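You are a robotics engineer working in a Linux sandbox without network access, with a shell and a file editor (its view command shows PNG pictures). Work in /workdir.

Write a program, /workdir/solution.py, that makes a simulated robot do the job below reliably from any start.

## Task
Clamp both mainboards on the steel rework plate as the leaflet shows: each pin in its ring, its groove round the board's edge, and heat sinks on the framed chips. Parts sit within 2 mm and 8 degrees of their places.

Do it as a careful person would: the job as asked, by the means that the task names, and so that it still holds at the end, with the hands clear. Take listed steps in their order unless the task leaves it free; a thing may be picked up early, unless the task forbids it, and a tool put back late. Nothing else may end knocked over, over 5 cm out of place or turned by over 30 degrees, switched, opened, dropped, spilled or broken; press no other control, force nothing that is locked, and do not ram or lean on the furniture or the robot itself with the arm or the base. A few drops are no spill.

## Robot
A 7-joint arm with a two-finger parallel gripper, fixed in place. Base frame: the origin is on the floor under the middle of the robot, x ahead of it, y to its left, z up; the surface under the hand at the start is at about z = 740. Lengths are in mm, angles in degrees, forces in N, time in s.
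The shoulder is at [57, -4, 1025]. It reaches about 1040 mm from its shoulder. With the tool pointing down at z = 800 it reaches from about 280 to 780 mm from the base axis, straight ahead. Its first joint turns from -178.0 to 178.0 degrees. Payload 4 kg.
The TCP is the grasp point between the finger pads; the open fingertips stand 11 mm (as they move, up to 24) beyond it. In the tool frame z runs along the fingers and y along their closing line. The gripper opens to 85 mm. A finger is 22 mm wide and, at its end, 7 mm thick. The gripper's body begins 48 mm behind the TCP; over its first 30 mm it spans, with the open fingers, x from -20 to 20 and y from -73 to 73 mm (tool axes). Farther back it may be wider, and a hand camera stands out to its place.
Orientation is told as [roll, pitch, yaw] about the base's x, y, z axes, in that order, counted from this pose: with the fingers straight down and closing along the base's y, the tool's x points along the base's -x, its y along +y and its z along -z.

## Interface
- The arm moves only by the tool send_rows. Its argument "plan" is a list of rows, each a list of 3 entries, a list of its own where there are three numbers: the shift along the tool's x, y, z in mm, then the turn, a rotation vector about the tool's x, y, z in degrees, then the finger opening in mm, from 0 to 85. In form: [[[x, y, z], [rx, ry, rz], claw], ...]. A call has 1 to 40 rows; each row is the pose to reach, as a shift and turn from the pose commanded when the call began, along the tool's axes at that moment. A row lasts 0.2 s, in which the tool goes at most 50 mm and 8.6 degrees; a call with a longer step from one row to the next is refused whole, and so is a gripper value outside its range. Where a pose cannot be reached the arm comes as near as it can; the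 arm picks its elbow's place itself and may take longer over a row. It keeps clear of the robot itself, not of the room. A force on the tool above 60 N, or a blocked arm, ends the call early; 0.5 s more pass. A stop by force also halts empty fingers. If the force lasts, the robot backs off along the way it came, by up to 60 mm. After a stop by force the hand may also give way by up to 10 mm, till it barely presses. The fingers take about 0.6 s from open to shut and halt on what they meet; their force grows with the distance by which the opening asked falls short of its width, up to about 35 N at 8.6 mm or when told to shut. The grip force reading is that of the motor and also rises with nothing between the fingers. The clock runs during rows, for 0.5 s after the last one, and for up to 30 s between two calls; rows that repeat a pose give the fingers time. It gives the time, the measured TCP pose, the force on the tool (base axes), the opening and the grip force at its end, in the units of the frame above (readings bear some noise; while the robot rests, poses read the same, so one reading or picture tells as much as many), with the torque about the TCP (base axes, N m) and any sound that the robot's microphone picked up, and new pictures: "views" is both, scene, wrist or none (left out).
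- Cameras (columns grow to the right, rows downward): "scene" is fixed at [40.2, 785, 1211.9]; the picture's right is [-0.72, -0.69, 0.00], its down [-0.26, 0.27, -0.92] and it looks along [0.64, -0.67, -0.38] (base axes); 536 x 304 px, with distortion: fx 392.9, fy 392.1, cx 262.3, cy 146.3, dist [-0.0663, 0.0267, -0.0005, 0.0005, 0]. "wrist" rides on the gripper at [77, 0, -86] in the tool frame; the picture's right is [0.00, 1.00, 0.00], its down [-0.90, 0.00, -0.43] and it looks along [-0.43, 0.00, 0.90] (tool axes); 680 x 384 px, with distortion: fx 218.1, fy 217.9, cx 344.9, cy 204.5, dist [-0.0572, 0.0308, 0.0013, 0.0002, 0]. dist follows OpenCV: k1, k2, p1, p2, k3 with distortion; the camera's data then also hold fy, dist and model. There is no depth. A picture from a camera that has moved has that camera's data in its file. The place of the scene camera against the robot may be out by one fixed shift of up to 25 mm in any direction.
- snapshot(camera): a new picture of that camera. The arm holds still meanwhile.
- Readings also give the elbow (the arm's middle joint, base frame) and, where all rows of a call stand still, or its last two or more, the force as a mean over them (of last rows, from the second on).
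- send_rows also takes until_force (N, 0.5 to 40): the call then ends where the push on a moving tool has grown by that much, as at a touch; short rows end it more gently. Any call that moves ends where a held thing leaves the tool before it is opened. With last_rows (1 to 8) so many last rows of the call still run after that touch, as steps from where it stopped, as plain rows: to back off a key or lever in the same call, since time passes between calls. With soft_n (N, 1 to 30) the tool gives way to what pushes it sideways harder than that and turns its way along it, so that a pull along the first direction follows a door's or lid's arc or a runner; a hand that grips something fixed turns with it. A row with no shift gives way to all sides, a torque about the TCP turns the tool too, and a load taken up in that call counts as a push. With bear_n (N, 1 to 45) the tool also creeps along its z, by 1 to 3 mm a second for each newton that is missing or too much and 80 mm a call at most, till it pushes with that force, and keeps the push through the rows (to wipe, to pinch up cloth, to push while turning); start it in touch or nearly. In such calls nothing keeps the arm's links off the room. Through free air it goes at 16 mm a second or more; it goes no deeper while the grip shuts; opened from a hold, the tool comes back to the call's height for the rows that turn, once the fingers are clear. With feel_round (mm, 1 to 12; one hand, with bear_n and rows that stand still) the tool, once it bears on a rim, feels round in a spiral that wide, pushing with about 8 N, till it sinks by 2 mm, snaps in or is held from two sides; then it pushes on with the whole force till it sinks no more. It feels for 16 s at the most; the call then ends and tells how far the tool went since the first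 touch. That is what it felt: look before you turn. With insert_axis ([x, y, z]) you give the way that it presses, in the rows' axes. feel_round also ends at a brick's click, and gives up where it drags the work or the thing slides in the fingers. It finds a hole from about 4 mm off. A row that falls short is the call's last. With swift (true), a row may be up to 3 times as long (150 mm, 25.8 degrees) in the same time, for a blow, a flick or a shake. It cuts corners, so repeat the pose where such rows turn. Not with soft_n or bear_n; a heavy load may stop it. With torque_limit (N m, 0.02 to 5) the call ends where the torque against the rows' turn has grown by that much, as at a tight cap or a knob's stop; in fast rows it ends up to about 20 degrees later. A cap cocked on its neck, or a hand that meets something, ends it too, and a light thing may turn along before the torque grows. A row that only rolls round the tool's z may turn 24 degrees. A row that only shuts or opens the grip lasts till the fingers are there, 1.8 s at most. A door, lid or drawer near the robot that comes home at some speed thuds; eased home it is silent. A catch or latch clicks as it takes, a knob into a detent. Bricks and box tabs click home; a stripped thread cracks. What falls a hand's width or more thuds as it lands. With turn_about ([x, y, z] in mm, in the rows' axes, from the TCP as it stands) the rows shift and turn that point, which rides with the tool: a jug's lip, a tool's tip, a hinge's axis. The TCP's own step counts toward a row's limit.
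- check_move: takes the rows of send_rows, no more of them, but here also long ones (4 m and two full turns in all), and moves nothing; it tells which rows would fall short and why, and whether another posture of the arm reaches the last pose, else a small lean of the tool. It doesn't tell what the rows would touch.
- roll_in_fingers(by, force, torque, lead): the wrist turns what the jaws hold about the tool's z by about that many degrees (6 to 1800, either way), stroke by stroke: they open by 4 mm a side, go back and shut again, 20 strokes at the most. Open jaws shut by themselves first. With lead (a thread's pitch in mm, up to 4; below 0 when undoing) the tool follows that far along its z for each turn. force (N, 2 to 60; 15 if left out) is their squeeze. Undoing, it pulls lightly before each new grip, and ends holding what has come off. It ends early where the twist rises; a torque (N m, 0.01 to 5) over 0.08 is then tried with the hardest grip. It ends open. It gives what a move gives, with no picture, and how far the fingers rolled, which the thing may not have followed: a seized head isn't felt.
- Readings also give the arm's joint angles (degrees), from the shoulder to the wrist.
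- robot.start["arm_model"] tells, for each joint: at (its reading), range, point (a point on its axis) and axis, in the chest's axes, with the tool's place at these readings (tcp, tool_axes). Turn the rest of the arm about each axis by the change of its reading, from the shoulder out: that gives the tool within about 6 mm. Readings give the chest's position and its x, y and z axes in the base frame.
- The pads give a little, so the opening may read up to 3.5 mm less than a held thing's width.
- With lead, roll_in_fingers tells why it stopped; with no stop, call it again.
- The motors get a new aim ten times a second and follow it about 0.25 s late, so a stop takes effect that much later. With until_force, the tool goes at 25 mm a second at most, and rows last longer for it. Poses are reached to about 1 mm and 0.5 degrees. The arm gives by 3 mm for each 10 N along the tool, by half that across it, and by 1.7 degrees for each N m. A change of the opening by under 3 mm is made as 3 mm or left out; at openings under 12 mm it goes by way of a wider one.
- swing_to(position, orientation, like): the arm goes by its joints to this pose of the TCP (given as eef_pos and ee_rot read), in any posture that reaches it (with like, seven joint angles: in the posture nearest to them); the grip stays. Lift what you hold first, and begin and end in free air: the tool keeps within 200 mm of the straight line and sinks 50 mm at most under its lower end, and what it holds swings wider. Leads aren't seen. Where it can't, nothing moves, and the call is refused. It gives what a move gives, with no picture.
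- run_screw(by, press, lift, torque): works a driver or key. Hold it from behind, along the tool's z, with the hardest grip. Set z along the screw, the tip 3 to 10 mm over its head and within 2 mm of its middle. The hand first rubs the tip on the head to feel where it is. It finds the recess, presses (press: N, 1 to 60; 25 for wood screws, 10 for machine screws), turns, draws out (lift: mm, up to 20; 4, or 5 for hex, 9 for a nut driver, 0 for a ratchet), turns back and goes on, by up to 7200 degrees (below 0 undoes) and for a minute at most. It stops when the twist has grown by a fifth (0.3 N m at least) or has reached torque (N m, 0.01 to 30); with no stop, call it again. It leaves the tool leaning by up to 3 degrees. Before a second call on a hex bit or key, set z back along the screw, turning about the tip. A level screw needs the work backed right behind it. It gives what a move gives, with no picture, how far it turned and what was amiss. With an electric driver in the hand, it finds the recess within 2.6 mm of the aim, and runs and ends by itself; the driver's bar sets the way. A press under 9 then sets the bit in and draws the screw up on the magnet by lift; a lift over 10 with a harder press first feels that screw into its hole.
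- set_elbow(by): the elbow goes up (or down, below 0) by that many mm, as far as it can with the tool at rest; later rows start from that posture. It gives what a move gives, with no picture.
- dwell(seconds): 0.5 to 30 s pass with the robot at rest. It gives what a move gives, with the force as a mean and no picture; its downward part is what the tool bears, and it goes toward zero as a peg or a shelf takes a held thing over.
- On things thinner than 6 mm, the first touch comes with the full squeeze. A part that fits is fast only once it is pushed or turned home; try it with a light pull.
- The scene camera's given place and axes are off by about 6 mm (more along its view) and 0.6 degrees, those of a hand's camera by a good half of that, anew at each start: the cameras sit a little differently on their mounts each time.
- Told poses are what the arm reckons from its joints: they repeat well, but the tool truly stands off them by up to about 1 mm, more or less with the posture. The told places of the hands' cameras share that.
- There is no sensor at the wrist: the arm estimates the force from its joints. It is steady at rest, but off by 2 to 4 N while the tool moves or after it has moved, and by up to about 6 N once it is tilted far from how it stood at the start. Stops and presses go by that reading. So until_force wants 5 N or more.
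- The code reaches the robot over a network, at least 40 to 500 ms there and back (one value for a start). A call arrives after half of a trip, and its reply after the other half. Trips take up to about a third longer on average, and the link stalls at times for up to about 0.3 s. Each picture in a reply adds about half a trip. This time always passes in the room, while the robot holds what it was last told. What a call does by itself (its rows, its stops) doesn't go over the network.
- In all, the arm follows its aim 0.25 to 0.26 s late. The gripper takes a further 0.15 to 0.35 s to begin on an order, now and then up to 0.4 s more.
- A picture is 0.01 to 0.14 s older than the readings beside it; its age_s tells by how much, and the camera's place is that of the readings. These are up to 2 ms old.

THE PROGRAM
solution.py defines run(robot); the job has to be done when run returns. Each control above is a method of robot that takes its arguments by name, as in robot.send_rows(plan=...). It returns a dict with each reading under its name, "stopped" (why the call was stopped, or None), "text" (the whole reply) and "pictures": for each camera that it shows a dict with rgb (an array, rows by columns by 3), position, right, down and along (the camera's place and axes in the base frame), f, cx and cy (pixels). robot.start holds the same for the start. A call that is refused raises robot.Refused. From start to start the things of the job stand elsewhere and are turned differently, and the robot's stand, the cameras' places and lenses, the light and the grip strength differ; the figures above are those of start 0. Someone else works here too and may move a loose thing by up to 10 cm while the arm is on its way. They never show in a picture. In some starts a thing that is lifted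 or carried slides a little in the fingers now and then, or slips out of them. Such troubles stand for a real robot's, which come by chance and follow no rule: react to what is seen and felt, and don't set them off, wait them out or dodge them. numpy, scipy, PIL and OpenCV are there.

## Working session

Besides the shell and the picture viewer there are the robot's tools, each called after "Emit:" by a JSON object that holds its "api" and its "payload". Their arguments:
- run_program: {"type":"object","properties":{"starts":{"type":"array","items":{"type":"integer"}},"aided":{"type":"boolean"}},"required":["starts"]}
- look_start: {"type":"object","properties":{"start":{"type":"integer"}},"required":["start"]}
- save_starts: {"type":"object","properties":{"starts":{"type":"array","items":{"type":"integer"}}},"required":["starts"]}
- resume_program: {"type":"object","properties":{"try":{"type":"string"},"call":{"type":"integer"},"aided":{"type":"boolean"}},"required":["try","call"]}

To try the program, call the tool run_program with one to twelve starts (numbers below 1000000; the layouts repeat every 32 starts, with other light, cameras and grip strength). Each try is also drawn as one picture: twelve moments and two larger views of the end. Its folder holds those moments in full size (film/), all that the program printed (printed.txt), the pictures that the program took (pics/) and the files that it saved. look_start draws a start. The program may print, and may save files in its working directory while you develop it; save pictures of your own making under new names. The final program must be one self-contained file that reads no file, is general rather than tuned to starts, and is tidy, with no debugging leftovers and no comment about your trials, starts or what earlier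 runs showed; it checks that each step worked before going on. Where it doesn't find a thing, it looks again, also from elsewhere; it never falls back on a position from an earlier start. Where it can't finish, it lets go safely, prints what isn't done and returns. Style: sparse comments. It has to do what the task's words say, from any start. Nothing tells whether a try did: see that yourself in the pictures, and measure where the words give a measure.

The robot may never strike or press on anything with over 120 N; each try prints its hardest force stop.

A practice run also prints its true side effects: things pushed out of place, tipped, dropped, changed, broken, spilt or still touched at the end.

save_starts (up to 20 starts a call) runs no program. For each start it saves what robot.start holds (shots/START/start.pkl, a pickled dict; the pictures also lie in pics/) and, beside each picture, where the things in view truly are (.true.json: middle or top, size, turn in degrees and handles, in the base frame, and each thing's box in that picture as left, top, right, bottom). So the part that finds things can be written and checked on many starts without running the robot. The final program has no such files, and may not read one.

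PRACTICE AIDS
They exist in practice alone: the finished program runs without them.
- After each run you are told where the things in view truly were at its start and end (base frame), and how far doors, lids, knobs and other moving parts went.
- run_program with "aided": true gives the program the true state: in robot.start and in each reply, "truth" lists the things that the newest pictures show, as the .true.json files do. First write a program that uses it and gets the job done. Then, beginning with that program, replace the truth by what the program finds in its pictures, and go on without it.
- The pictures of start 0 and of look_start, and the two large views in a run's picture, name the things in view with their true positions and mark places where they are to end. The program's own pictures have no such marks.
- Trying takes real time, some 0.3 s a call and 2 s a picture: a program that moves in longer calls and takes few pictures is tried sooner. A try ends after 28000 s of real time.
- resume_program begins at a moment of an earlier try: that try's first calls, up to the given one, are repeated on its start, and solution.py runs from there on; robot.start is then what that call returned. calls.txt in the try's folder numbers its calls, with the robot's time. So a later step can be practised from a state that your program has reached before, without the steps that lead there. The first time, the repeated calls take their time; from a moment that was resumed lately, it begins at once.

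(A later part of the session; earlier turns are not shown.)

```bash
cd /workdir && wc -l src/*.py && cat src/e_job.py
```

```text
  146 src/a_geom.py
  171 src/b_view.py
  293 src/b_w_things.py
  246 src/b_x_site.py
  116 src/c_arm.py
  223 src/d_plan.py
  499 src/e_job.py
 1694 total


@dataclass
class Held:
    """A thing in the fingers: its pose in the tool frame, and where the tool can put it back."""
    kind: Kind
    offset: Pose
    width: int
    home: Pose


class Hand:
    """Moves that keep clear of the work and watch the grip."""

    def __init__(self, robot, site):
        self.arm, self.site = Arm(robot), site
        self.planner = Planner(self.arm, site)
        self.mount, self.held = np.zeros(6), None

    def view(self):
        if "wrist" not in (self.arm.reply.get("pictures") or ()):
            self.move([self.arm.aim], until_force=15, look=True)
        return View(self.arm.reply["pictures"]["wrist"], self.arm.pose, self.arm.opening, self.mount)

    def solid(self, claw=None):
        """Points of the hand, with its fingers as they are and as asked, and of what it holds."""
        if self.held:
            return np.vstack([hand_points(self.held.width), self.held.offset(self.held.kind.hull())])
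        return np.vstack([hand_points(round(x)) for x in (self.arm.claw, claw or self.arm.claw)])

    def move(self, path, claw=None, **options):
        done = self.arm.follow(path, claw, **options)
        if self.held and (self.arm.opening < self.held.width - 3.7 or self.arm.reply["grip_force"] < 2):
            self.held = None
            raise Failed("a part slipped out of the fingers")
        return done

    def straight(self, goal, step=45.0, rest=0, **options):
        return self.move(self.arm.line(self.arm.aim, goal, step=step) + [goal] * rest, **options)

    def set_claw(self, claw):
        self.move([self.arm.aim] * 2, claw)

    def rise(self):
        goal = self.planner.hover(self.arm.aim, self.solid())
        if np.linalg.norm(goal.p - self.arm.aim.p) > 1.5 and not self.straight(goal, step=6):
            raise Failed("the hand is caught")

    def go(self, goals, claw=None):
        """Travels to the first of the goals that has a clear way, and gives the view from there."""
        arm, planner, solid = self.arm, self.planner, self.solid(claw)
        start = planner.hover(arm.aim, solid)
        for goal in goals:
            if arm.joints(goal) is None or not planner.free(goal, solid):
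                continue
            for on_the_way in (claw, None):
                body = self.solid(on_the_way)
                if path := arm.route(start, goal, lambda x: planner.free(x, body)):
                    path = [start] + path if start.p[2] > arm.aim.p[2] + 2 else path
                    if on_the_way != claw:
                        path = [goal] if self.move(path) else None
                    if not (path and self.move(path + [goal] * 2, claw, look=True)):
                        raise Failed("the arm was stopped on its way")
                    return self.view()
        raise Failed("the arm has no clear way")

    def look_at(self, point, slant, earlier=()):
        return self.go(self.planner.viewpoints(point, slant, earlier, self.solid(85)), 85)

    def feel(self, goal, overshoot=4.0):
        """Comes straight down over goal until it bears lightly on something."""
        arm = self.arm
        for _ in range(5):
            above = goal.at_height(arm.aim.p[2] - 1)
            if self.move([above] + arm.line(above, goal.shifted(-overshoot * UP), step=0.7), until_force=5):
                break
            depth = arm.pose.p[2] - 2.2
            self.straight(arm.aim.at_height(depth), step=1.2, rest=1, until_force=15, look=True)
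            note("   feel %.2f %.2f" % (depth + 2.2 - goal.p[2], arm.pose.p[2] - goal.p[2]), arm.reply["force"])  # dev
            if arm.pose.p[2] > depth + 1:
                return
        raise Failed("nothing was felt where a surface should be")

    def grasp(self, thing, plan):
        """From the hover over a thing, comes down round it and grips."""
        grip, goal = plan.grip, plan.start @ plan.grip.tool
        for _ in range(2):
            if self.straight(goal, step=4, rest=1, until_force=7) or np.linalg.norm(self.arm.pose.p - goal.p) < 1.5:
                break
        else:
            raise Failed("the fingers met something on their way down")
        self.set_claw(grip.width - 5)
        note("   gripped", self.arm.opening, self.arm.reply["grip_force"], goal.local(self.arm.pose.p))  # dev
        if not grip.width - 3.6 < self.arm.opening < grip.width + 1.5:
            self.set_claw(grip.width + plan.start_spare)
            raise Failed("the fingers did not close on the part as planned")
        self.site.loose.remove(thing)
        self.held = Held(thing.kind, Pose(self.arm.pose.local(plan.start.p) * [1, 0, 1], grip.tool.R.T), grip.width, goal)

    def push(self, board, cage, path):
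        """Rests the fingertips on both sides of a board and leads it along the path."""
        first, *hands = (pose @ cage.tool for pose in path)
        self.go([self.planner.hover(first, hand_points(cage.width))], cage.width)
        self.straight(first.shifted(7 * UP), step=4, until_force=7)
        self.feel(first)
        level = self.arm.pose.p[2] - 0.6
        done = self.move([hand.at_height(level) for hand in hands], until_force=12)
        board.pose, board.sure = path[-1], False
        self.rise()
        if not done:
            raise Failed("a board met something as it was pushed")

    def release(self, spare):
        """Eases the press and lets go."""
        arm = self.arm
        if arm.aim.p[2] < arm.pose.p[2] - 0.3:
            self.move([Pose(arm.pose.p, arm.aim.R)], until_force=15)
        held, self.held = self.held, None
        self.set_claw(held.width + spare)

    def set_down(self, goal, spare):
        """Sets the held thing down with the tool at goal, as a loose thing."""
        held = self.held
        self.rise()
        self.go([self.planner.hover(goal, self.solid())])
        self.straight(goal.shifted(7 * UP), step=4, until_force=7)
        self.feel(goal, 7)
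        self.site.loose.append(Thing(held.kind, Pose(self.arm.pose(held.offset.p), np.eye(3))))
        self.release(spare)
        self.rise()

    def come_clear(self):
        """Puts back what is held, or else lets it go as low as it can, and rises."""
        if self.held:
            try:
                self.set_down(self.held.home, 8)
            except Failed:
                if self.held:
                    self.straight(self.arm.aim.at_height(self.site.table), step=3, until_force=7)
                    self.release(8)
        self.rise()


class Job:
    def __init__(self, robot):
        self.site = Site()
        self.hand = Hand(robot, self.site)
        self.arm, self.planner = self.hand.arm, self.hand.planner
        self.surveys, self.placings = 0, Counter()

    def find_mat(self):
        site, views = self.site, [self.hand.view()]
        for y in (0, 300, -300, None):
            try:
                site.find_mat(views)
                break
            except Failed:
                if y is None:
                    raise
                self.arm.swing(Pose(vec(420, y, 1080), tool(180)))
                views.append(self.hand.view())
        site.find_leaflet([])
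        self.arm.swing(Pose(vec(440, site.mat.pose.p[1], 980), tool(180)))

    def survey(self):
        """Looks over the mat and round it, from other points each time."""
        site, views = self.site, []
        shift = rz(137 * self.surveys) @ [30 * min(self.surveys, 1), 0, 0]
        self.surveys += 1
        for x, y in ((-150, 180), (60, 180), (60, -180), (-150, -180)):
            point = site.mat.pose([x, y, 217]) + shift
            views.append(self.hand.go([Pose(point - [back, 0, 0], tool(180, tilt)) for back in (0, 50) for tilt in range(0, 26, 5)], 85))
        return views

    def prepare(self):
        """Finds the work place, and calibrates the camera on the plate and its height by touch."""
        site, hand = self.site, self.hand
        overview = self.survey()
        site.find_mat(overview)
        site.find_leaflet(overview)
        site.find_plate(overview)
        middle, close = site.plate.p, []
        bearing = self.planner.bearing(middle)
        for n, yaw in enumerate(range(60, 301, 60)):
            height, side = ((150, 45), (190, -45))[n % 2]
            goals = [Pose(middle + (height + more) * UP - R @ (CAMERA + [-30, side, 0]), R)
                     for more in (0, 40) for R in (tool(bearing + yaw + turn) for turn in (0, 20, -20))]
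            close.append(hand.go(goals, 85))
        site.calibrate(close)
        site.find_loose(overview)
        spots = site.plate(lattice([0], [0, -25, 25, -45, 45], [0]))
        spot = max(spots, key=lambda p: min(45, *(box.gap(p) for box in site.obstacles())))
        goal = Pose(spot + tip_length(16) * UP, tool(bearing + 180))
        hand.go([self.planner.hover(goal, hand_points(16))], 16)
        hand.straight(goal.shifted(10 * UP), step=4, until_force=7)
        hand.feel(goal, 10)
        site.level = self.arm.pose.p[2] - tip_length(self.arm.opening)
        note("level", site.level)  # dev
        hand.rise()
        site.calibrate(close)
        site.find_mat(overview)
        site.find_leaflet(overview)
        site.find_loose(overview)

    def look_again(self):
        site, views = self.site, self.survey()
        try:
            site.track_plate(views)
        except Failed:
            site.find_plate(views)
        site.find_loose(views)

    def inspect(self, thing):
        """Finds a loose thing's kind and pose from close by, with more views while there is doubt."""
        site, point, views, found = self.site, thing.pose.p, [], None
        others = site.small_things(thing)
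        if thing.kind.family == "board":
            for slant in (0, 35, 35):
                views.append(self.hand.look_at(point, slant, views).without(others))
            found = recognise_board(thing.kind, views, point, site.board_heights(point))
        else:
            for n in range(7):
                views.append(self.hand.look_at(point, 35 if n < 3 else 48, views).without(others))
                if n >= 1 + (thing.kind.family == "sink"):
                    found, margin = recognise(thing.kind.colour, views, point, site.floors)
                    if margin > (0.2 if found and found.pose.tilt < 10 else 0.5) or (n > 2 and not found):
                        break
        if not found:
            site.loose.remove(thing)
            raise Failed(f"no {thing.kind.colour} {thing.kind.family} is where one was seen")
        thing.kind, thing.pose, thing.sure = found.kind, found.pose, True

    def pick(self, thing, plan):
        """Grips the thing after a last look at it. False if it has moved since the plan was made."""
        hand, claw = self.hand, plan.grip.width + plan.start_spare
        hover = self.planner.hover(plan.start @ plan.grip.tool, hand_points(plan.grip.width))
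        view = hand.go([hover], claw).without(self.site.small_things(thing))
        if not (self.site.nearly_placed(thing) or in_sight(thing, view)):
            before = thing.pose
            self.inspect(thing)
            if np.linalg.norm(thing.pose.p - before.p) > 2:
                return False
            hand.go([hover], claw)
        hand.grasp(thing, plan)
        if thing.kind.family == "board" and abs(thing.pose.p[2] - self.site.level - 3.7) < 1.2:
            self.site.stands.append(Box(thing.pose.at_height(self.site.level - 2), vec(14, 24, 4)))
        if thing.kind.round:
            self.unhook(thing)
        hand.rise()
        return True

    def unhook(self, pin):
        """Slides a gripped pin off a board's edge, so that it can be lifted."""
        for board in self.site.placed.keys() & BOARDS:
            pose = self.site.plate @ self.site.placed[board]
            local = pose.local(pin.pose.p)
            beyond = abs(local[:2]) - board.kind.size[:2] / 2
            if 0 < beyond.max() < 9 and pin.pose.p[2] < self.site.level + 10:
                out = pose.R[:, beyond.argmax()] * np.sign(local[beyond.argmax()])
                self.hand.held.home = self.arm.aim.shifted((12 - beyond.max()) * out)
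                self.hand.straight(self.hand.held.home, step=2)

    def gauge(self, place, rest=None):
        """Measures the plate and the held thing in one picture; gives the place's pose and the thing's pose relative to it.
        With rest, the thing is known to be that far above its place."""
        view, held = self.hand.view(), self.hand.held
        pose = self.arm.pose @ held.offset
        target = (self.site.track_plate([view], [Thing(held.kind, pose)]) @ self.site.target(place)).levelled()
        if rest is not None:
            pose = pose.at_height(target.p[2] + rest)
        pose = refine_held(held.kind, view, pose)
        before = held.offset  # dev
        if not pose:
            raise Failed(f"the {place.name} doesn't sit in the fingers as it should")
        held.offset = self.arm.pose.inverse() @ pose
        error = target.inverse() @ pose
        note("   gauge", "in hand", held.offset.p - before.p, "error", error.p, rotvec(error.R))  # dev
        return target, error

    def holding_at(self, pose):
        """The tool's pose with the held thing at that pose."""
        return pose @ self.hand.held.offset.inverse()

    def seat_board(self, place):
        """Lowers a board onto its pegs, anew while it lands on top of them."""
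        hand = self.hand
        target, _ = self.gauge(place)
        for _ in range(5):
            hand.straight(self.holding_at(target.shifted(7 * UP)), step=4, rest=2, until_force=7, look=True)
            target, _ = self.gauge(place)
            hand.feel(self.holding_at(target))
            target, error = self.gauge(place)
            if error.p[2] < 1.6 and abs(error.p[:2]).max() < 1:
                return
            hand.straight(self.arm.aim.shifted(7 * UP), step=3)
        raise Failed(f"the {place.name} doesn't go onto its pegs")

    def seat_pin(self, place):
        """Sets a pin on the plate outside its ring and slides it in, so that its groove takes the board's edge."""
        hand = self.hand
        target, _ = self.gauge(place)
        outside = self.holding_at(target @ place.entry())
        hand.straight(outside.shifted(6 * UP), step=4, until_force=7)
        hand.feel(outside)
        target, error = self.gauge(place, 0)
        level = self.arm.pose.p[2] + 0.1
        self.hand.move([self.arm.aim.at_height(level)], until_force=15)
        for _ in range(4):
            stops = [self.holding_at(target.shifted(out * target.R[:, 0])).at_height(level) for out in (min(error.p[0] + 1.5, 4.5), 0.5)]
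            hand.move(self.arm.line(self.arm.aim, stops[0], step=1.5) + self.arm.line(*stops, step=1) + stops[1:], until_force=7, look=True)
            target, error = self.gauge(place, 0)
            if error.p[0] < 1 and abs(error.p[1]) < 0.7:
                return

    def seat_sink(self, place):
        """Dips a corner of a heat sink into the chip's frame and slides it into the frame's corner. Let go, it settles flat."""
        hand, arm, entry = self.hand, self.arm, place.entry()
        target, _ = self.gauge(place)
        hand.straight(self.holding_at(target @ entry).shifted(6 * UP), step=4, until_force=7)
        hand.feel(self.holding_at(target @ entry))
        hand.move([Pose(arm.pose.p + 0.3 * UP, arm.aim.R)], until_force=15, look=True)
        for _ in range(4):
            target, error = self.gauge(place, entry.p[2])
            short = (SINK_SLIDE + 0.5 - (error.p - entry.p) * place.inward) * [1, 1, 0]
            note("   short", short)  # dev
            if short.max() < 0.45:
                return
            hand.straight(arm.aim.shifted(target.R @ (place.inward * np.maximum(short, 0))), step=0.8, rest=1, until_force=9, look=True)

    def measure(self, place, views):
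        """A placed thing's pose in the plate's frame, or None if it doesn't show there."""
        site, kind = self.site, place.kind
        others = [Thing(x.kind, site.plate @ pose) for x, pose in site.placed.items() if x is not place and x.board]
        views = [view.without(others if kind.family == "board" else []) for view in views]
        pose = kind.top.search(views, site.plate @ site.placed[place], 5, 0.5)[0]
        pose, share = kind.top.fit(views, pose, [1, 1, 1, FIRM, FIRM, FIRM] if kind.round else [1, 1, 1, 2, 2, 2])
        error = (site.plate @ site.target(place)).inverse() @ pose  # dev
        note("   audit", place.name, error.p, rotvec(error.R), "share %.2f" % share)  # dev
        return site.plate.inverse() @ pose if share > 0.4 else None

    def sits_well(self, place, pose):
        """After two tries for the best fit, less will do: still well within the leaflet's 2 mm and 8 degrees."""
        if pose is None:
            return False
        error = self.site.target(place).inverse() @ pose
        shift, height, turn = (1.45, 0.6, 3.5) if self.placings[place] < 3 else (1.7, 1.1, 6.5)
        return np.linalg.norm(error.p[:2]) < shift and abs(error.p[2]) < height and (place.kind.round or turn_between(error.R, np.eye(3)) < turn)

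    def overlook(self, board, side, doubted):
        """A view of a board with the whole plate round it, and the plate's pose in that view."""
        site, goals = self.site, []
        yaw = site.plate.yaw + 90 + 180 * (abs(wrap(site.plate.yaw - 90 - self.planner.bearing(site.plate.p))) > 90)
        for tilt, turn in itertools.product((0, 8, 16), (0, 15, -15)):
            R = tool(yaw + turn, tilt, self.planner.bearing(site.plate.p))
            eye = site.plate(board.pose.p * [0.8, 0, 0]) + tool(yaw) @ [75 - abs(side) / 2, side, -142 - tilt]
            goals.append(Pose(eye - R @ CAMERA, R))
        view = self.hand.go(goals, 85)
        return view, site.track_plate([view], doubted=doubted)

    def audit(self, board):
        """Checks a board and all that is on it; what is amiss in two pairs of views counts as loose again."""
        site, sights = self.site, []
        doubtful = group = [place for place in PLACES if place in site.placed and board in (place, place.board)]
        for side in (65, 30):
            sights += [self.overlook(board, x, group) for x in (side, -side)]
            views = [view.moved(site.plate @ plate.inverse()) for view, plate in sights]
            poses = {place: self.measure(place, views) for place in group}
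            heights = [pose.p[2] - place.pose.p[2] for place, pose in poses.items() if pose]
            poses = {place: pose and pose.shifted(-np.median(heights + [0]) * UP) for place, pose in poses.items()}
            for place in doubtful:
                if self.sits_well(place, poses[place]):
                    site.placed[place] = poses[place].levelled().at_height(place.pose.p[2])
                    doubtful = [x for x in doubtful if x is not place]
            if not doubtful:
                return
        for place in doubtful:
            note("AMISS", place.name)  # dev
            if place is not board or len(group) == 1:
                last = site.placed.pop(place)
                site.loose.append(Thing(place.kind, site.plate @ (poses[place] or last), poses[place] is not None))

    def choose(self, place):
        """The loose thing to handle next for a place: one that is in the way, or else the nearest that may suit."""
        site = self.site
        spot = Box(site.plate @ site.target(place), place.kind.size / 2)
        things = [x for x in site.loose if x.kind is place.kind]
        things = things or [x for x in site.loose if not x.sure and x.kind in WARM_KINDS and place.kind in WARM_KINDS]
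        if not things:
            raise Failed(f"no part is in sight for the {place.name}")
        thing = min(things, key=lambda x: (site.failures(x) // 2, spot.gap(x.pose.p)))
        strays = [x for x in site.loose if x is not thing and x.kind.family != "board" and not site.nearly_placed(x)]
        return next((x for x in strays if spot.gap(x.pose.p) < 24 and site.failures(x) < 3), thing), thing

    def advance(self, place):
        """One step toward filling a place: a close look at a thing, setting it aside upright, or placing it."""
        thing, wanted = self.choose(place)
        note("==", place.name, thing.kind.colour, thing.kind.size[0], thing.pose.p, thing.sure)  # dev
        try:
            if not thing.sure:
                self.inspect(thing)
            elif plan := thing is wanted and thing.pose.tilt < 50 and self.planner.direct(thing, place):
                note("   plan", plan.grip.tool.p, "yaw %.0f" % (plan.start @ plan.grip.tool).yaw, plan.start_spare, plan.end_spare)  # dev
                if self.pick(thing, plan):
                    self.seat(place, plan)
            else:
                self.set_aside(thing)
        except Failed:
            self.site.setbacks.append(thing.pose.p)
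            raise

    def seat(self, place, plan):
        site, hand = self.site, self.hand
        hand.go([self.planner.hover(self.holding_at(site.plate @ site.target(place) @ place.entry()), hand.solid())])
        {"board": self.seat_board, "pin": self.seat_pin, "sink": self.seat_sink}[place.kind.family](place)
        hand.release(plan.end_spare)
        site.placed[place] = site.target(place)
        self.placings[place] += 1
        hand.rise()
        self.audit(place.board or place)

    def set_aside(self, thing):
        """Moves a thing to a clear spot; where the fingers have no room for that, turns to its neighbours."""
        near = [x for x in self.site.loose if x is not thing and np.linalg.norm(x.pose.p - thing.pose.p) < thing.kind.size[1] / 2 + 45]
        if unsure := [x for x in near if not x.sure]:
            self.inspect(unsure[0])
            return
        if way := thing.kind.family == "board" and self.planner.slide(thing):
            note("   slide", way[0].tool.p, way[1][-1].p, way[1][-1].yaw, len(way[1]))  # dev
            self.hand.push(thing, *way)
            return
        for other in [thing] + near:
            if plan := other.kind.family != "board" and self.planner.restage(other):
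                note("   restage", plan.grip.tool.p, "slants %.0f %.0f" % (180 - (plan.start @ plan.grip.tool).tilt, 180 - (plan.end @ plan.grip.tool).tilt), "end tilt %.0f" % plan.end.tilt, plan.end.p)  # dev
                if self.pick(other, plan):
                    self.hand.set_down(plan.end @ plan.grip.tool, plan.end_spare)
                return
        raise Failed(f"the fingers can't get at a {thing.kind.colour} {thing.kind.family}")

    def open_places(self):
        return [place for place in PLACES if place not in self.site.placed]

    def begin(self):
        self.find_mat()
        for tries_left in (2, 1, 0):
            try:
                return self.prepare()
            except Failed as trouble:
                note("TROUBLE", trouble)  # dev
                if not tries_left:
                    raise
                self.hand.rise()

    def work(self):
        self.begin()
        steps, stale, checked = Counter(), False, False
        while not checked:
            place = next(iter(self.open_places()), None)
            steps[place] += 1
            if steps[place] > 60:
                raise Failed("too many tries")
            try:
                if stale:
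                    self.hand.come_clear()
                    self.look_again()
                    stale = False
                if place:
                    self.advance(place)
                else:
                    for board in BOARDS:
                        self.audit(board)
                    checked = not self.open_places()
            except Failed as trouble:
                print(f"Looking again: {trouble}.")
                steps[place] += 3
                stale = True

    def withdraw(self):
        self.hand.come_clear()
        point = vec(440, self.arm.aim.p[1], 960)
        self.hand.go([Pose(point, tool(180)), self.arm.aim.at_height(960)], 85)


def run(robot):
    robot = Logged(robot)  # dev
    job = Job(robot)
    robot.job = job  # dev
    try:
        job.work()
        print("Both boards are clamped and all heat sinks are in place.")
    except (Failed, robot.Refused) as trouble:
        print(f"Stopped: {trouble}. Not done: {', '.join(place.name for place in job.open_places()) or 'the last check'}.")
    finally:  # dev
        robot.save()  # dev
    try:
        if job.site.leaflet:
            job.withdraw()
    except (Failed, robot.Refused) as trouble:
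        print(f"The hand could not withdraw: {trouble}.")
    robot.save(True)  # dev
```

```bash
cd /workdir && cat src/d_plan.py src/c_arm.py
```

```text
@dataclass(eq=False)
class Grip:
    """The tool's pose in a thing's frame, and the width between the pads."""
    tool: Pose
    width: int

    @staticmethod
    def of(kind, R, reach, shift, spare=0):
        """The grip whose fingertips pass by reach the point that lies shift from the thing's middle."""
        width = round(np.ptp(kind.hull() @ R[:, 1])) + spare
        return Grip(Pose(shift + (reach - tip_length(width)) * R[:, 2], R), width)


@dataclass
class Plan:
    """From one pose of a thing to another, with the fingers' spare width at both."""
    grip: Grip
    start: Pose
    start_spare: int
    end: Pose
    end_spare: int


# By family: the sides to grip from with their costs, the tool's leans, the fingertips' reaches, and their shifts.
GRIPS = {"board": ({90: 0, 270: 0, 0: 5, 180: 5}, range(-20, 21, 4), (4.6, 3.7), (0, -13, 13, -26, 26)),
         "pin": ({0: 0, 180: 0, 90: 8, 270: 8}, range(-20, 21, 5), (-0.5, -2, -3.5), (0,)),
         "sink": ({0: 0, 180: 0, 90: 25, 270: 25}, (0,), (-0.5, -1.5, -2.3), (0, -3, 3))}
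WANTED_GAP = {"board": 0.8, "pin": 0.8, "sink": 1.5}
SYMMETRY = {"board": 360, "pin": 15, "sink": 180}


class Planner:
    """Chooses grips and viewpoints that the arm can reach without touching anything."""

    def __init__(self, arm, site):
        self.arm, self.site, self.random = arm, site, np.random.default_rng(0)

    def ranked(self, ways, thing):
        """By cost, which comes first in each. After failures with the thing the order is shaken, to try other ways."""
        doubt = 8 * max(self.site.failures(thing) - 1, 0)
        return sorted(ways, key=lambda way: way[0] + doubt * self.random.random())

    def bearing(self, point):
        return heading(point - self.arm.shoulder)

    def hover(self, hand, solid):
        """The hand drawn up between its fingers until the solid (in the tool frame) is at travel level."""
        out = unit(UP - hand.R[2, 1] * hand.R[:, 1])
        return hand.shifted(out * max(self.site.travel_level + 2 - hand(solid)[:, 2].min(), 0) / out[2])

    def free(self, hand, solid):
        points = hand(solid)
        margin = np.clip(-0.08 * solid[:, 2], 0, None)
        return points[:, 2].min() > self.site.travel_level - 3 and (self.site.leaflet.gap(points) - margin).min() > 2

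    def reachable(self, hand):
        return all(self.arm.joints(hand.shifted(rise * UP)) is not None for rise in (0, 40))

    def effort(self, hand, before):
        """The wrist's turn from before to hand, and more where it ends near its stop."""
        a, b = (wrap(x.yaw - self.bearing(x.p)) for x in (hand, before))
        return abs(a - b) + 3 * max(abs(a) - 120, 0)

    def room(self, hand, width, boxes, spares):
        """The most spare width that the fingers may have, and their gaps to the boxes and to the floor."""
        def gap(opening, solids):
            local = hand_points(opening)
            points, margin = hand(local), np.clip(-0.08 * local[:, 2], 0, None)
            return min((x - margin).min() for x in [points[:, 2] - self.site.table] * (solids is tops) + [s.gap(points) for s in solids])

        tops = self.site.tops()
        boxes = [box for box in boxes if box is self.site.leaflet or box.gap(hand.p) < 170]
        shut, floor = gap(width, boxes), gap(width, tops)
        for spare in spares:
            wide, wide_floor = gap(width + spare, boxes), gap(width + spare, tops)
            if wide > min(shut - 0.1, 1.5) and wide_floor > min(floor - 0.1, 1.5):
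                break
        return spare, min(shut, wide), min(floor, wide_floor)

    def take(self, thing, pose, grip, boxes, margin):
        """The fingers' spare width for taking the thing with that grip, or None where it can't be done."""
        hand = pose @ grip.tool
        if not self.reachable(hand):
            return None
        spare, gap, floor = self.room(hand, grip.width, boxes, (12, 8, 5, 3))
        return spare if gap > margin and floor > 0.8 else None

    def direct(self, thing, place):
        """A plan that takes the thing straight to its place, or None."""
        kind, boxes, end = thing.kind, self.site.obstacles(thing), self.site.plate @ self.site.target(place)
        if kind.family == "sink":
            end = end @ place.entry()
        (sides, leans, reaches, shifts), options = GRIPS[kind.family], []
        for side, lean, reach, shift in itertools.product(sides, leans, reaches, shifts):
            grip = Grip.of(kind, rz(side) @ spin([0, lean, 0]) @ TOOL_DOWN, reach, shift * rz(side)[:, 0])
            hand = end @ grip.tool
            if self.reachable(hand):
                spare, gap, floor = self.room(hand, grip.width, boxes, (8, 5, 3, 2))
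                outside = np.linalg.norm((hand(CAMERA) - self.site.plate.p)[:2])
                cost = sides[side] + 0.6 * abs(lean) + 2 * (reaches[0] - reach) + 0.5 * abs(shift) + 0.05 * outside
                if floor > 1 and gap > -2:
                    options.append((cost + 15 * max(WANTED_GAP[kind.family] - gap, 0), gap, grip, spare))
        best_gap = max((x[1] for x in options), default=0)
        starts = [thing.pose.turned(rz(a)) for a in range(0, 360, SYMMETRY[kind.family])]
        ways = [(cost + 0.02 * (self.effort(start @ grip.tool, self.arm.aim) + self.effort(end @ grip.tool, start @ grip.tool)),
                 start, grip, spare) for cost, gap, grip, spare in options if gap > min(best_gap - 0.8, 0.3) for start in starts]
        ways = self.ranked(ways, thing)
        for margin in (1.5, 0.5, min(best_gap - 1, 0)) if self.site.nearly_placed(thing) else (1.5, 0.5):
            for _, start, grip, end_spare in ways:
                if spare := self.take(thing, start, grip, boxes, margin):
                    return Plan(grip, start, spare, end, end_spare)
        return None

    def free_spots(self, thing):
        """Clear spots on the mat in easy reach, the nearest first."""
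        site = self.site
        x, y = site.mat.half[:2] - 35
        spots = site.mat.pose(lattice(np.arange(-x, x, 15), np.arange(-y, y, 15), [3]))
        room = np.min([box.gap(spots) for box in site.obstacles(thing) + site.tops()[1:]], axis=0)
        out = np.linalg.norm((spots - self.arm.shoulder)[:, :2], axis=1)
        cost = 12 * np.maximum(60 - room, 0) + 3 * np.maximum(abs(out - 500) - 70, 0) + 0.3 * np.linalg.norm(spots - thing.pose.p, axis=1)
        return [spots[i] for i in np.argsort(cost)[:30:6] if room[i] > 22]

    def restage(self, thing):
        """A plan that sets a small part on a clear spot, turned as far toward upright as one move allows, or None."""
        kind, boxes, spots = thing.kind, self.site.obstacles(thing), self.free_spots(thing)
        on_end = kind.round and abs(thing.pose.R[2, 2]) > 0.7
        sides = [rz(a) for a in range(0, 360, 30 if on_end else 90)] + [spin([a, 0, 0]) for a in (90, -90)]
        ways = []
        for side, lean in itertools.product(sides, range(-180, 180, 5)):
            R = side @ spin([0, lean, 0]) @ TOOL_DOWN
            slant = angle_between(thing.pose.R @ R[:, 2], -UP)
            if slant > 52:
                continue
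            grips = [(3 * abs(shift) - 4 * reach, Grip.of(kind, R, reach, shift * R[:, 0])) for reach in (4, 2.5, 1, -0.5, -2) for shift in (0, -6, 6)]
            for tilt in range(-50, 51, 5):
                attitude = spin([0, tilt, 0]) @ TOOL_DOWN @ R.T
                rest = kind.at_rest(attitude)
                if (fall := turn_between(attitude, rest)) < 27:
                    cost = 2 * angle_between(rest[:, 2], UP) + 1.2 * fall + 0.25 * (slant + abs(tilt))
                    ways += [(cost + extra, grip, attitude) for extra, grip in grips]
        take = cache(lambda grip, margin: self.take(thing, thing.pose, grip, boxes, margin))
        for margin, (_, grip, attitude) in itertools.product((1.5, 0.2, -1), self.ranked(ways, thing)):
            if take(grip, margin) and (end := self.set_down(kind, grip, attitude, spots, boxes, thing.pose @ grip.tool)):
                return Plan(grip, thing.pose, take(grip, margin), end, 10)
        return None

    def can_right(self, kind, pose):
        """False if the thing would lie on its side with its top where the arm can't lean in from."""
        top = kind.at_rest(pose.R)[:, 2]
        leans = [tool(heading(top) + flip, 45, heading(-top)) for flip in (0, 180)]
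        return abs(top[2]) > 0.7 or any(self.reachable(Pose(pose.p - 22 * R[:, 2], R)) for R in leans)

    def set_down(self, kind, grip, attitude, spots, boxes, before):
        """A pose of that attitude on one of the spots in which the hand can let go of the thing, or None."""
        for spot in spots:
            ends = [Pose(spot + kind.depth(attitude) * UP, rz(yaw) @ attitude) for yaw in range(0, 360, 20)]
            ends = [end for end in ends if self.reachable(end @ grip.tool) and self.can_right(kind, end)]
            for end in sorted(ends, key=lambda x: self.effort(x @ grip.tool, before) + abs(self.arm.joints(x @ grip.tool)[4]))[:5]:
                _, gap, floor = self.room(end @ grip.tool, grip.width, boxes, (10,))
                if floor < 1.2:
                    break
                if gap > 6:
                    return end
        return None

    def slide(self, board):
        """A board on a bare top is too thin to pinch. Gives a loose grip round it, and the poses by which it is pushed
        till one end stands out over an edge; None if it doesn't lie on the mat or the plate."""
        site, kind = self.site, board.kind
        tops, boxes = site.tops(), site.obstacles(board)
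        base = tops[int(tops[1].covers(board.pose.p))]
        height = base.pose.p[2] + base.half[2]
        if abs(board.pose.p[2] - kind.depth(board.pose.R) - height) > 1.8:
            return None
        start, ways = board.pose.levelled().at_height(height + 1.7), []
        fixed = [site.leaflet] + [box for box in tops if box.pose.p[2] + box.half[2] > height]
        for side, facing_out in itertools.product((0, 90), range(0, 360, 90)):
            cage = Grip.of(kind, rz(side) @ TOOL_DOWN, 1.7, 0, spare=3)
            outline = np.vstack([kind.top.points[kind.top.layer == TAN][::2], cage.tool(hand_points(cage.width))[:15]])
            outline = np.vstack([outline, outline[-15:] * [-1, -1, 1]])
            if min(box.gap(start(outline[-30:])).min() for box in fixed + boxes) < 0.5:
                continue
            edge = base.pose.turned(rz(facing_out)).at_height(start.p[2])
            depth, half = abs(base.half @ rz(facing_out))[:2]
            for along in np.arange(45 - half, half - 45, 12):
                end = edge([depth - 7, along, 0])
                ahead = start.yaw + wrap(heading(end - start.p) + 90 + side - start.yaw, 180)
                square = wrap(edge.yaw + 90 - ahead, 180)
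                path = level_path(start, Pose(start.p, rz(ahead)), Pose(end, rz(ahead)), Pose(end, rz(ahead + square)))
                swept = np.vstack([pose.at_height(height + 3)(outline) for pose in path[::2]])
                brushes = sum(weight * np.maximum(4 - box.gap(swept), 0).sum() for weight, group in ((3, fixed), (1, boxes)) for box in group)
                ways.append((0.1 * (len(path) + abs(square)) + brushes, cage, path, edge.R[:, 0] @ path[-1].R))
        for (_, cage, path, out), flip in itertools.product(self.ranked(ways, board), (0, 180)):
            cage = Grip(cage.tool.turned(rz(flip)), cage.width)
            hands = [pose @ cage.tool for pose in [start] + path]
            joints = [self.arm.joints(hand) for hand in hands]
            grips = (Grip.of(kind, rz(side) @ TOOL_DOWN, 4.6, 26 * out) for side in (90, 270))
            if (all(q is not None for q in joints) and abs(np.diff(joints, axis=0)).max() < 40
                    and all(self.room(hand, cage.width, [site.leaflet], (0,))[1] > 1 for hand in hands[::4])
                    and any(self.take(board, path[-1], grip, boxes, 3) for grip in grips)):
                return cage, [start] + path
        return None

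    def viewpoints(self, point, slant, earlier, solid):
        """Poses from which the camera sees the point closely, at about that slant and unlike the earlier views, the best first."""
        bearing, found = self.bearing(point), []
        seen = [unit(point - view.camera.p) for view in earlier]
        angles = [(8, 0), (38, 0)] + [(ahead, side) for ahead in (2, 18) for side in (-46, -33, 33, 46)]
        yaws = [self.arm.aim.yaw - 180] + [bearing + a for a in range(45, 316, 30)]
        for yaw, tilt in itertools.product(yaws, (0, 10, 20, 30)):
            R = tool(yaw, tilt, bearing)
            height = self.site.travel_level + 2 - ((solid - CAMERA) @ R[2]).min() - point[2]
            for ahead, side in angles:
                sight = unit(R @ [-np.tan(np.radians(ahead)), np.tan(np.radians(side)), 1])
                if sight[2] < -0.5:
                    hand = Pose(point + sight * height / sight[2] - R @ CAMERA, R)
                    novelty = min([angle_between(sight, x) for x in seen] + [62])
                    travel = 0.08 * self.effort(hand, self.arm.aim) + 0.02 * np.linalg.norm(hand.p - self.arm.aim.p)
                    found.append((travel + 0.4 * tilt + 0.1 * ahead + 1.2 * abs(angle_between(sight, -UP) - slant) - novelty, hand))
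        return [hand for _, hand in sorted(found, key=lambda x: x[0])]


@cache
def hand_points(opening):
    """Points on the outside of the hand, in the tool frame."""
    tip, half = tip_length(opening), opening / 2
    finger = np.vstack([
        lattice(np.linspace(-9, 9, 5), [half, half + 3.5, half + 7], [tip]),
        lattice([-11, 11], [half, half + 7], tip - vec(2, 8, 14, 20, 28, 37)),
        lattice([-7, 0, 7], [half + 12], tip - vec(5, 10, 20, 30)),
        lattice([-14, 0, 14], [half + 8, half + 24], [tip - 38]),
        lattice([-20, 0, 20], [10, 30, 50 + half / 2], [-35, -48, -78])])
    round_ = np.radians(np.arange(0, 360, 30))
    wrist = np.vstack([np.c_[46 * np.cos(round_), 46 * np.sin(round_), np.full(12, z)] for z in (-80, -130, -200, -310)])
    camera = np.vstack([lattice([x], np.linspace(-26, 26, 5), [z]) for x, z in ((58, -92), (79, -82), (100, -73), (110, -100))])
    return np.vstack([finger, finger * [1, -1, 1], wrist, camera])


class Arm:
    """Moves the tool along checked paths and keeps the commanded pose."""

    def __init__(self, robot):
        self.robot = robot
        model = robot.start["arm_model"]
        joints = np.array(model["point"]) + robot.start["chest position"]
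        tcp = np.array(model["tcp"]) + robot.start["chest position"]
        self.shoulder = vec(*joints[0, :2], joints[1, 2])
        self.upper, self.fore, self.hand = np.linalg.norm(np.diff([joints[1], joints[3], joints[5], tcp], axis=0), axis=1)
        self.read(robot.start)
        self.aim, self.claw = self.pose, 85.0

    def read(self, reply):
        self.reply = reply
        self.pose = Pose(vec(*reply["eef_pos"]), Rotation.from_euler("xyz", reply["ee_rot"], degrees=True).as_matrix() @ TOOL_DOWN)
        self.opening = reply["opening"]

    def joints(self, pose):
        """Joint angles with the elbow straight up, or None where they lack a margin to their limits."""
        w = pose.p - self.hand * pose.R[:, 2] - self.shoulder
        d = np.linalg.norm(w)
        bend = np.degrees(np.arccos(np.clip((d * d - self.upper ** 2 - self.fore ** 2) / (2 * self.upper * self.fore), -1, 1)))
        if not 19 < bend < 138:
            return None
        lift = np.degrees(np.arccos(w[2] / d) - np.arcsin(self.fore * np.sin(np.radians(bend)) / d))
        M = (rz(heading(w)) @ spin([0, lift + bend, 0])).T @ pose.R
        q = vec(heading(w), lift, 0, bend, -heading(M[:, 2]), angle_between(M[:, 2], UP), wrap(heading(M[2]), 360))
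        return q if abs(q[4]) < 130 and 14 < q[5] < 110 and abs(q[6]) < 158 else None

    @staticmethod
    def line(a, b, long_way=False, step=45.0):
        """Poses from a (left out) to b, with lean and yaw changing evenly."""
        leans = [align(-UP, x.R[:, 2]) for x in (a, b)]
        yaws = [heading((lean.T @ x.R @ TOOL_DOWN)[:, 0]) for lean, x in zip(leans, (a, b))]
        la, lb = map(rotvec, leans)
        turn = wrap(yaws[1] - yaws[0])
        if long_way:
            turn -= np.copysign(360, turn)
        n = int(np.ceil(max(np.linalg.norm(b.p - a.p) / step, (abs(turn) + np.linalg.norm(lb - la)) / 7.8, 1e-6)))
        return [Pose(a.p + t * (b.p - a.p), spin(la + t * (lb - la)) @ rz(yaws[0] + t * turn) @ TOOL_DOWN)
                for t in np.arange(1, n + 1) / n]

    def route(self, a, b, free):
        """A path from a to b that the joints can follow and on which free(pose) holds."""
        def via(x, rise, pull):
            out = x.p[:2] - self.shoulder[:2]
            inner = vec(*(self.shoulder[:2] + out * (1 - pull + pull * 500 / np.linalg.norm(out))), x.p[2] + rise)
            return Pose(inner, x.R)

        def upright(x):
            return Pose(x.p, align(x.R[:, 2], -UP) @ x.R)

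        detours = [([a], [b])]
        for rise, pull in ((15, 0.3), (30, 0.6), (40, 1.0)):
            detours.append(([a, via(a, rise, pull)], [via(b, rise, pull), b]))
        va, vb = via(a, 50, 1.0), via(b, 50, 1.0)
        detours.append(([a, va, upright(va)], [upright(vb), vb, b]))
        for (head, tail), long_way in itertools.product(detours, (False, True)):
            stops = head + tail
            path = [x for i in range(len(stops) - 1) for x in self.line(stops[i], stops[i + 1], long_way and i == len(head) - 1)]
            q = [self.joints(x) for x in path]
            if any(x is None for x in q[1:]):
                continue
            q = [x for x in [self.joints(a)] + q if x is not None]
            if np.abs(np.diff(q, axis=0)).max(initial=0) < 40 and all(free(x) for x in path[:-1]):
                return path
        return None

    def follow(self, path, claw=None, look=False, **options):
        """Runs along the poses; returns False if a force ended the move early."""
        self.claw = self.claw if claw is None else float(np.clip(claw, 0, 85))
        while path:
            start, rows = self.aim, []
            for x in path[:40]:
                rel = start.inverse() @ x
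                if np.linalg.norm(rotvec(rel.R)) > 165:
                    break
                rows.append([rel.p.tolist(), rotvec(rel.R).tolist(), self.claw])
            last, part, path = path[len(rows) - 1], path[:len(rows)], path[len(rows):]
            self.read(self.robot.send_rows(plan=rows, views="wrist" if look and not path else "none", **options))
            if self.reply["stopped"] or np.linalg.norm(self.pose.p - last.p) > 6:
                passed = [x for a, b in zip([start] + part, part) for x in [a] + self.line(a, b, step=0.2)]
                nearest = min(passed, key=lambda x: np.linalg.norm(x.p - self.pose.p))
                on_path = np.linalg.norm(nearest.p - self.pose.p) < 1.5 and turn_between(nearest.R, self.pose.R) < 1
                self.aim = nearest if on_path else self.pose
                return False
            self.aim = last
        if "until_force" not in options:
            lag = self.aim.inverse() @ self.pose
            self.aim = self.aim.nudged(0.25 * np.r_[lag.p, rotvec(lag.R)])
        return True

    def swing(self, goal):
        euler = Rotation.from_matrix(goal.R @ TOOL_DOWN).as_euler("xyz", degrees=True)
        self.read(self.robot.swing_to(position=goal.p.tolist(), orientation=euler.tolist(), like=self.joints(goal).tolist()))
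        self.aim = goal if np.linalg.norm(self.pose.p - goal.p) < 4 else self.pose
```

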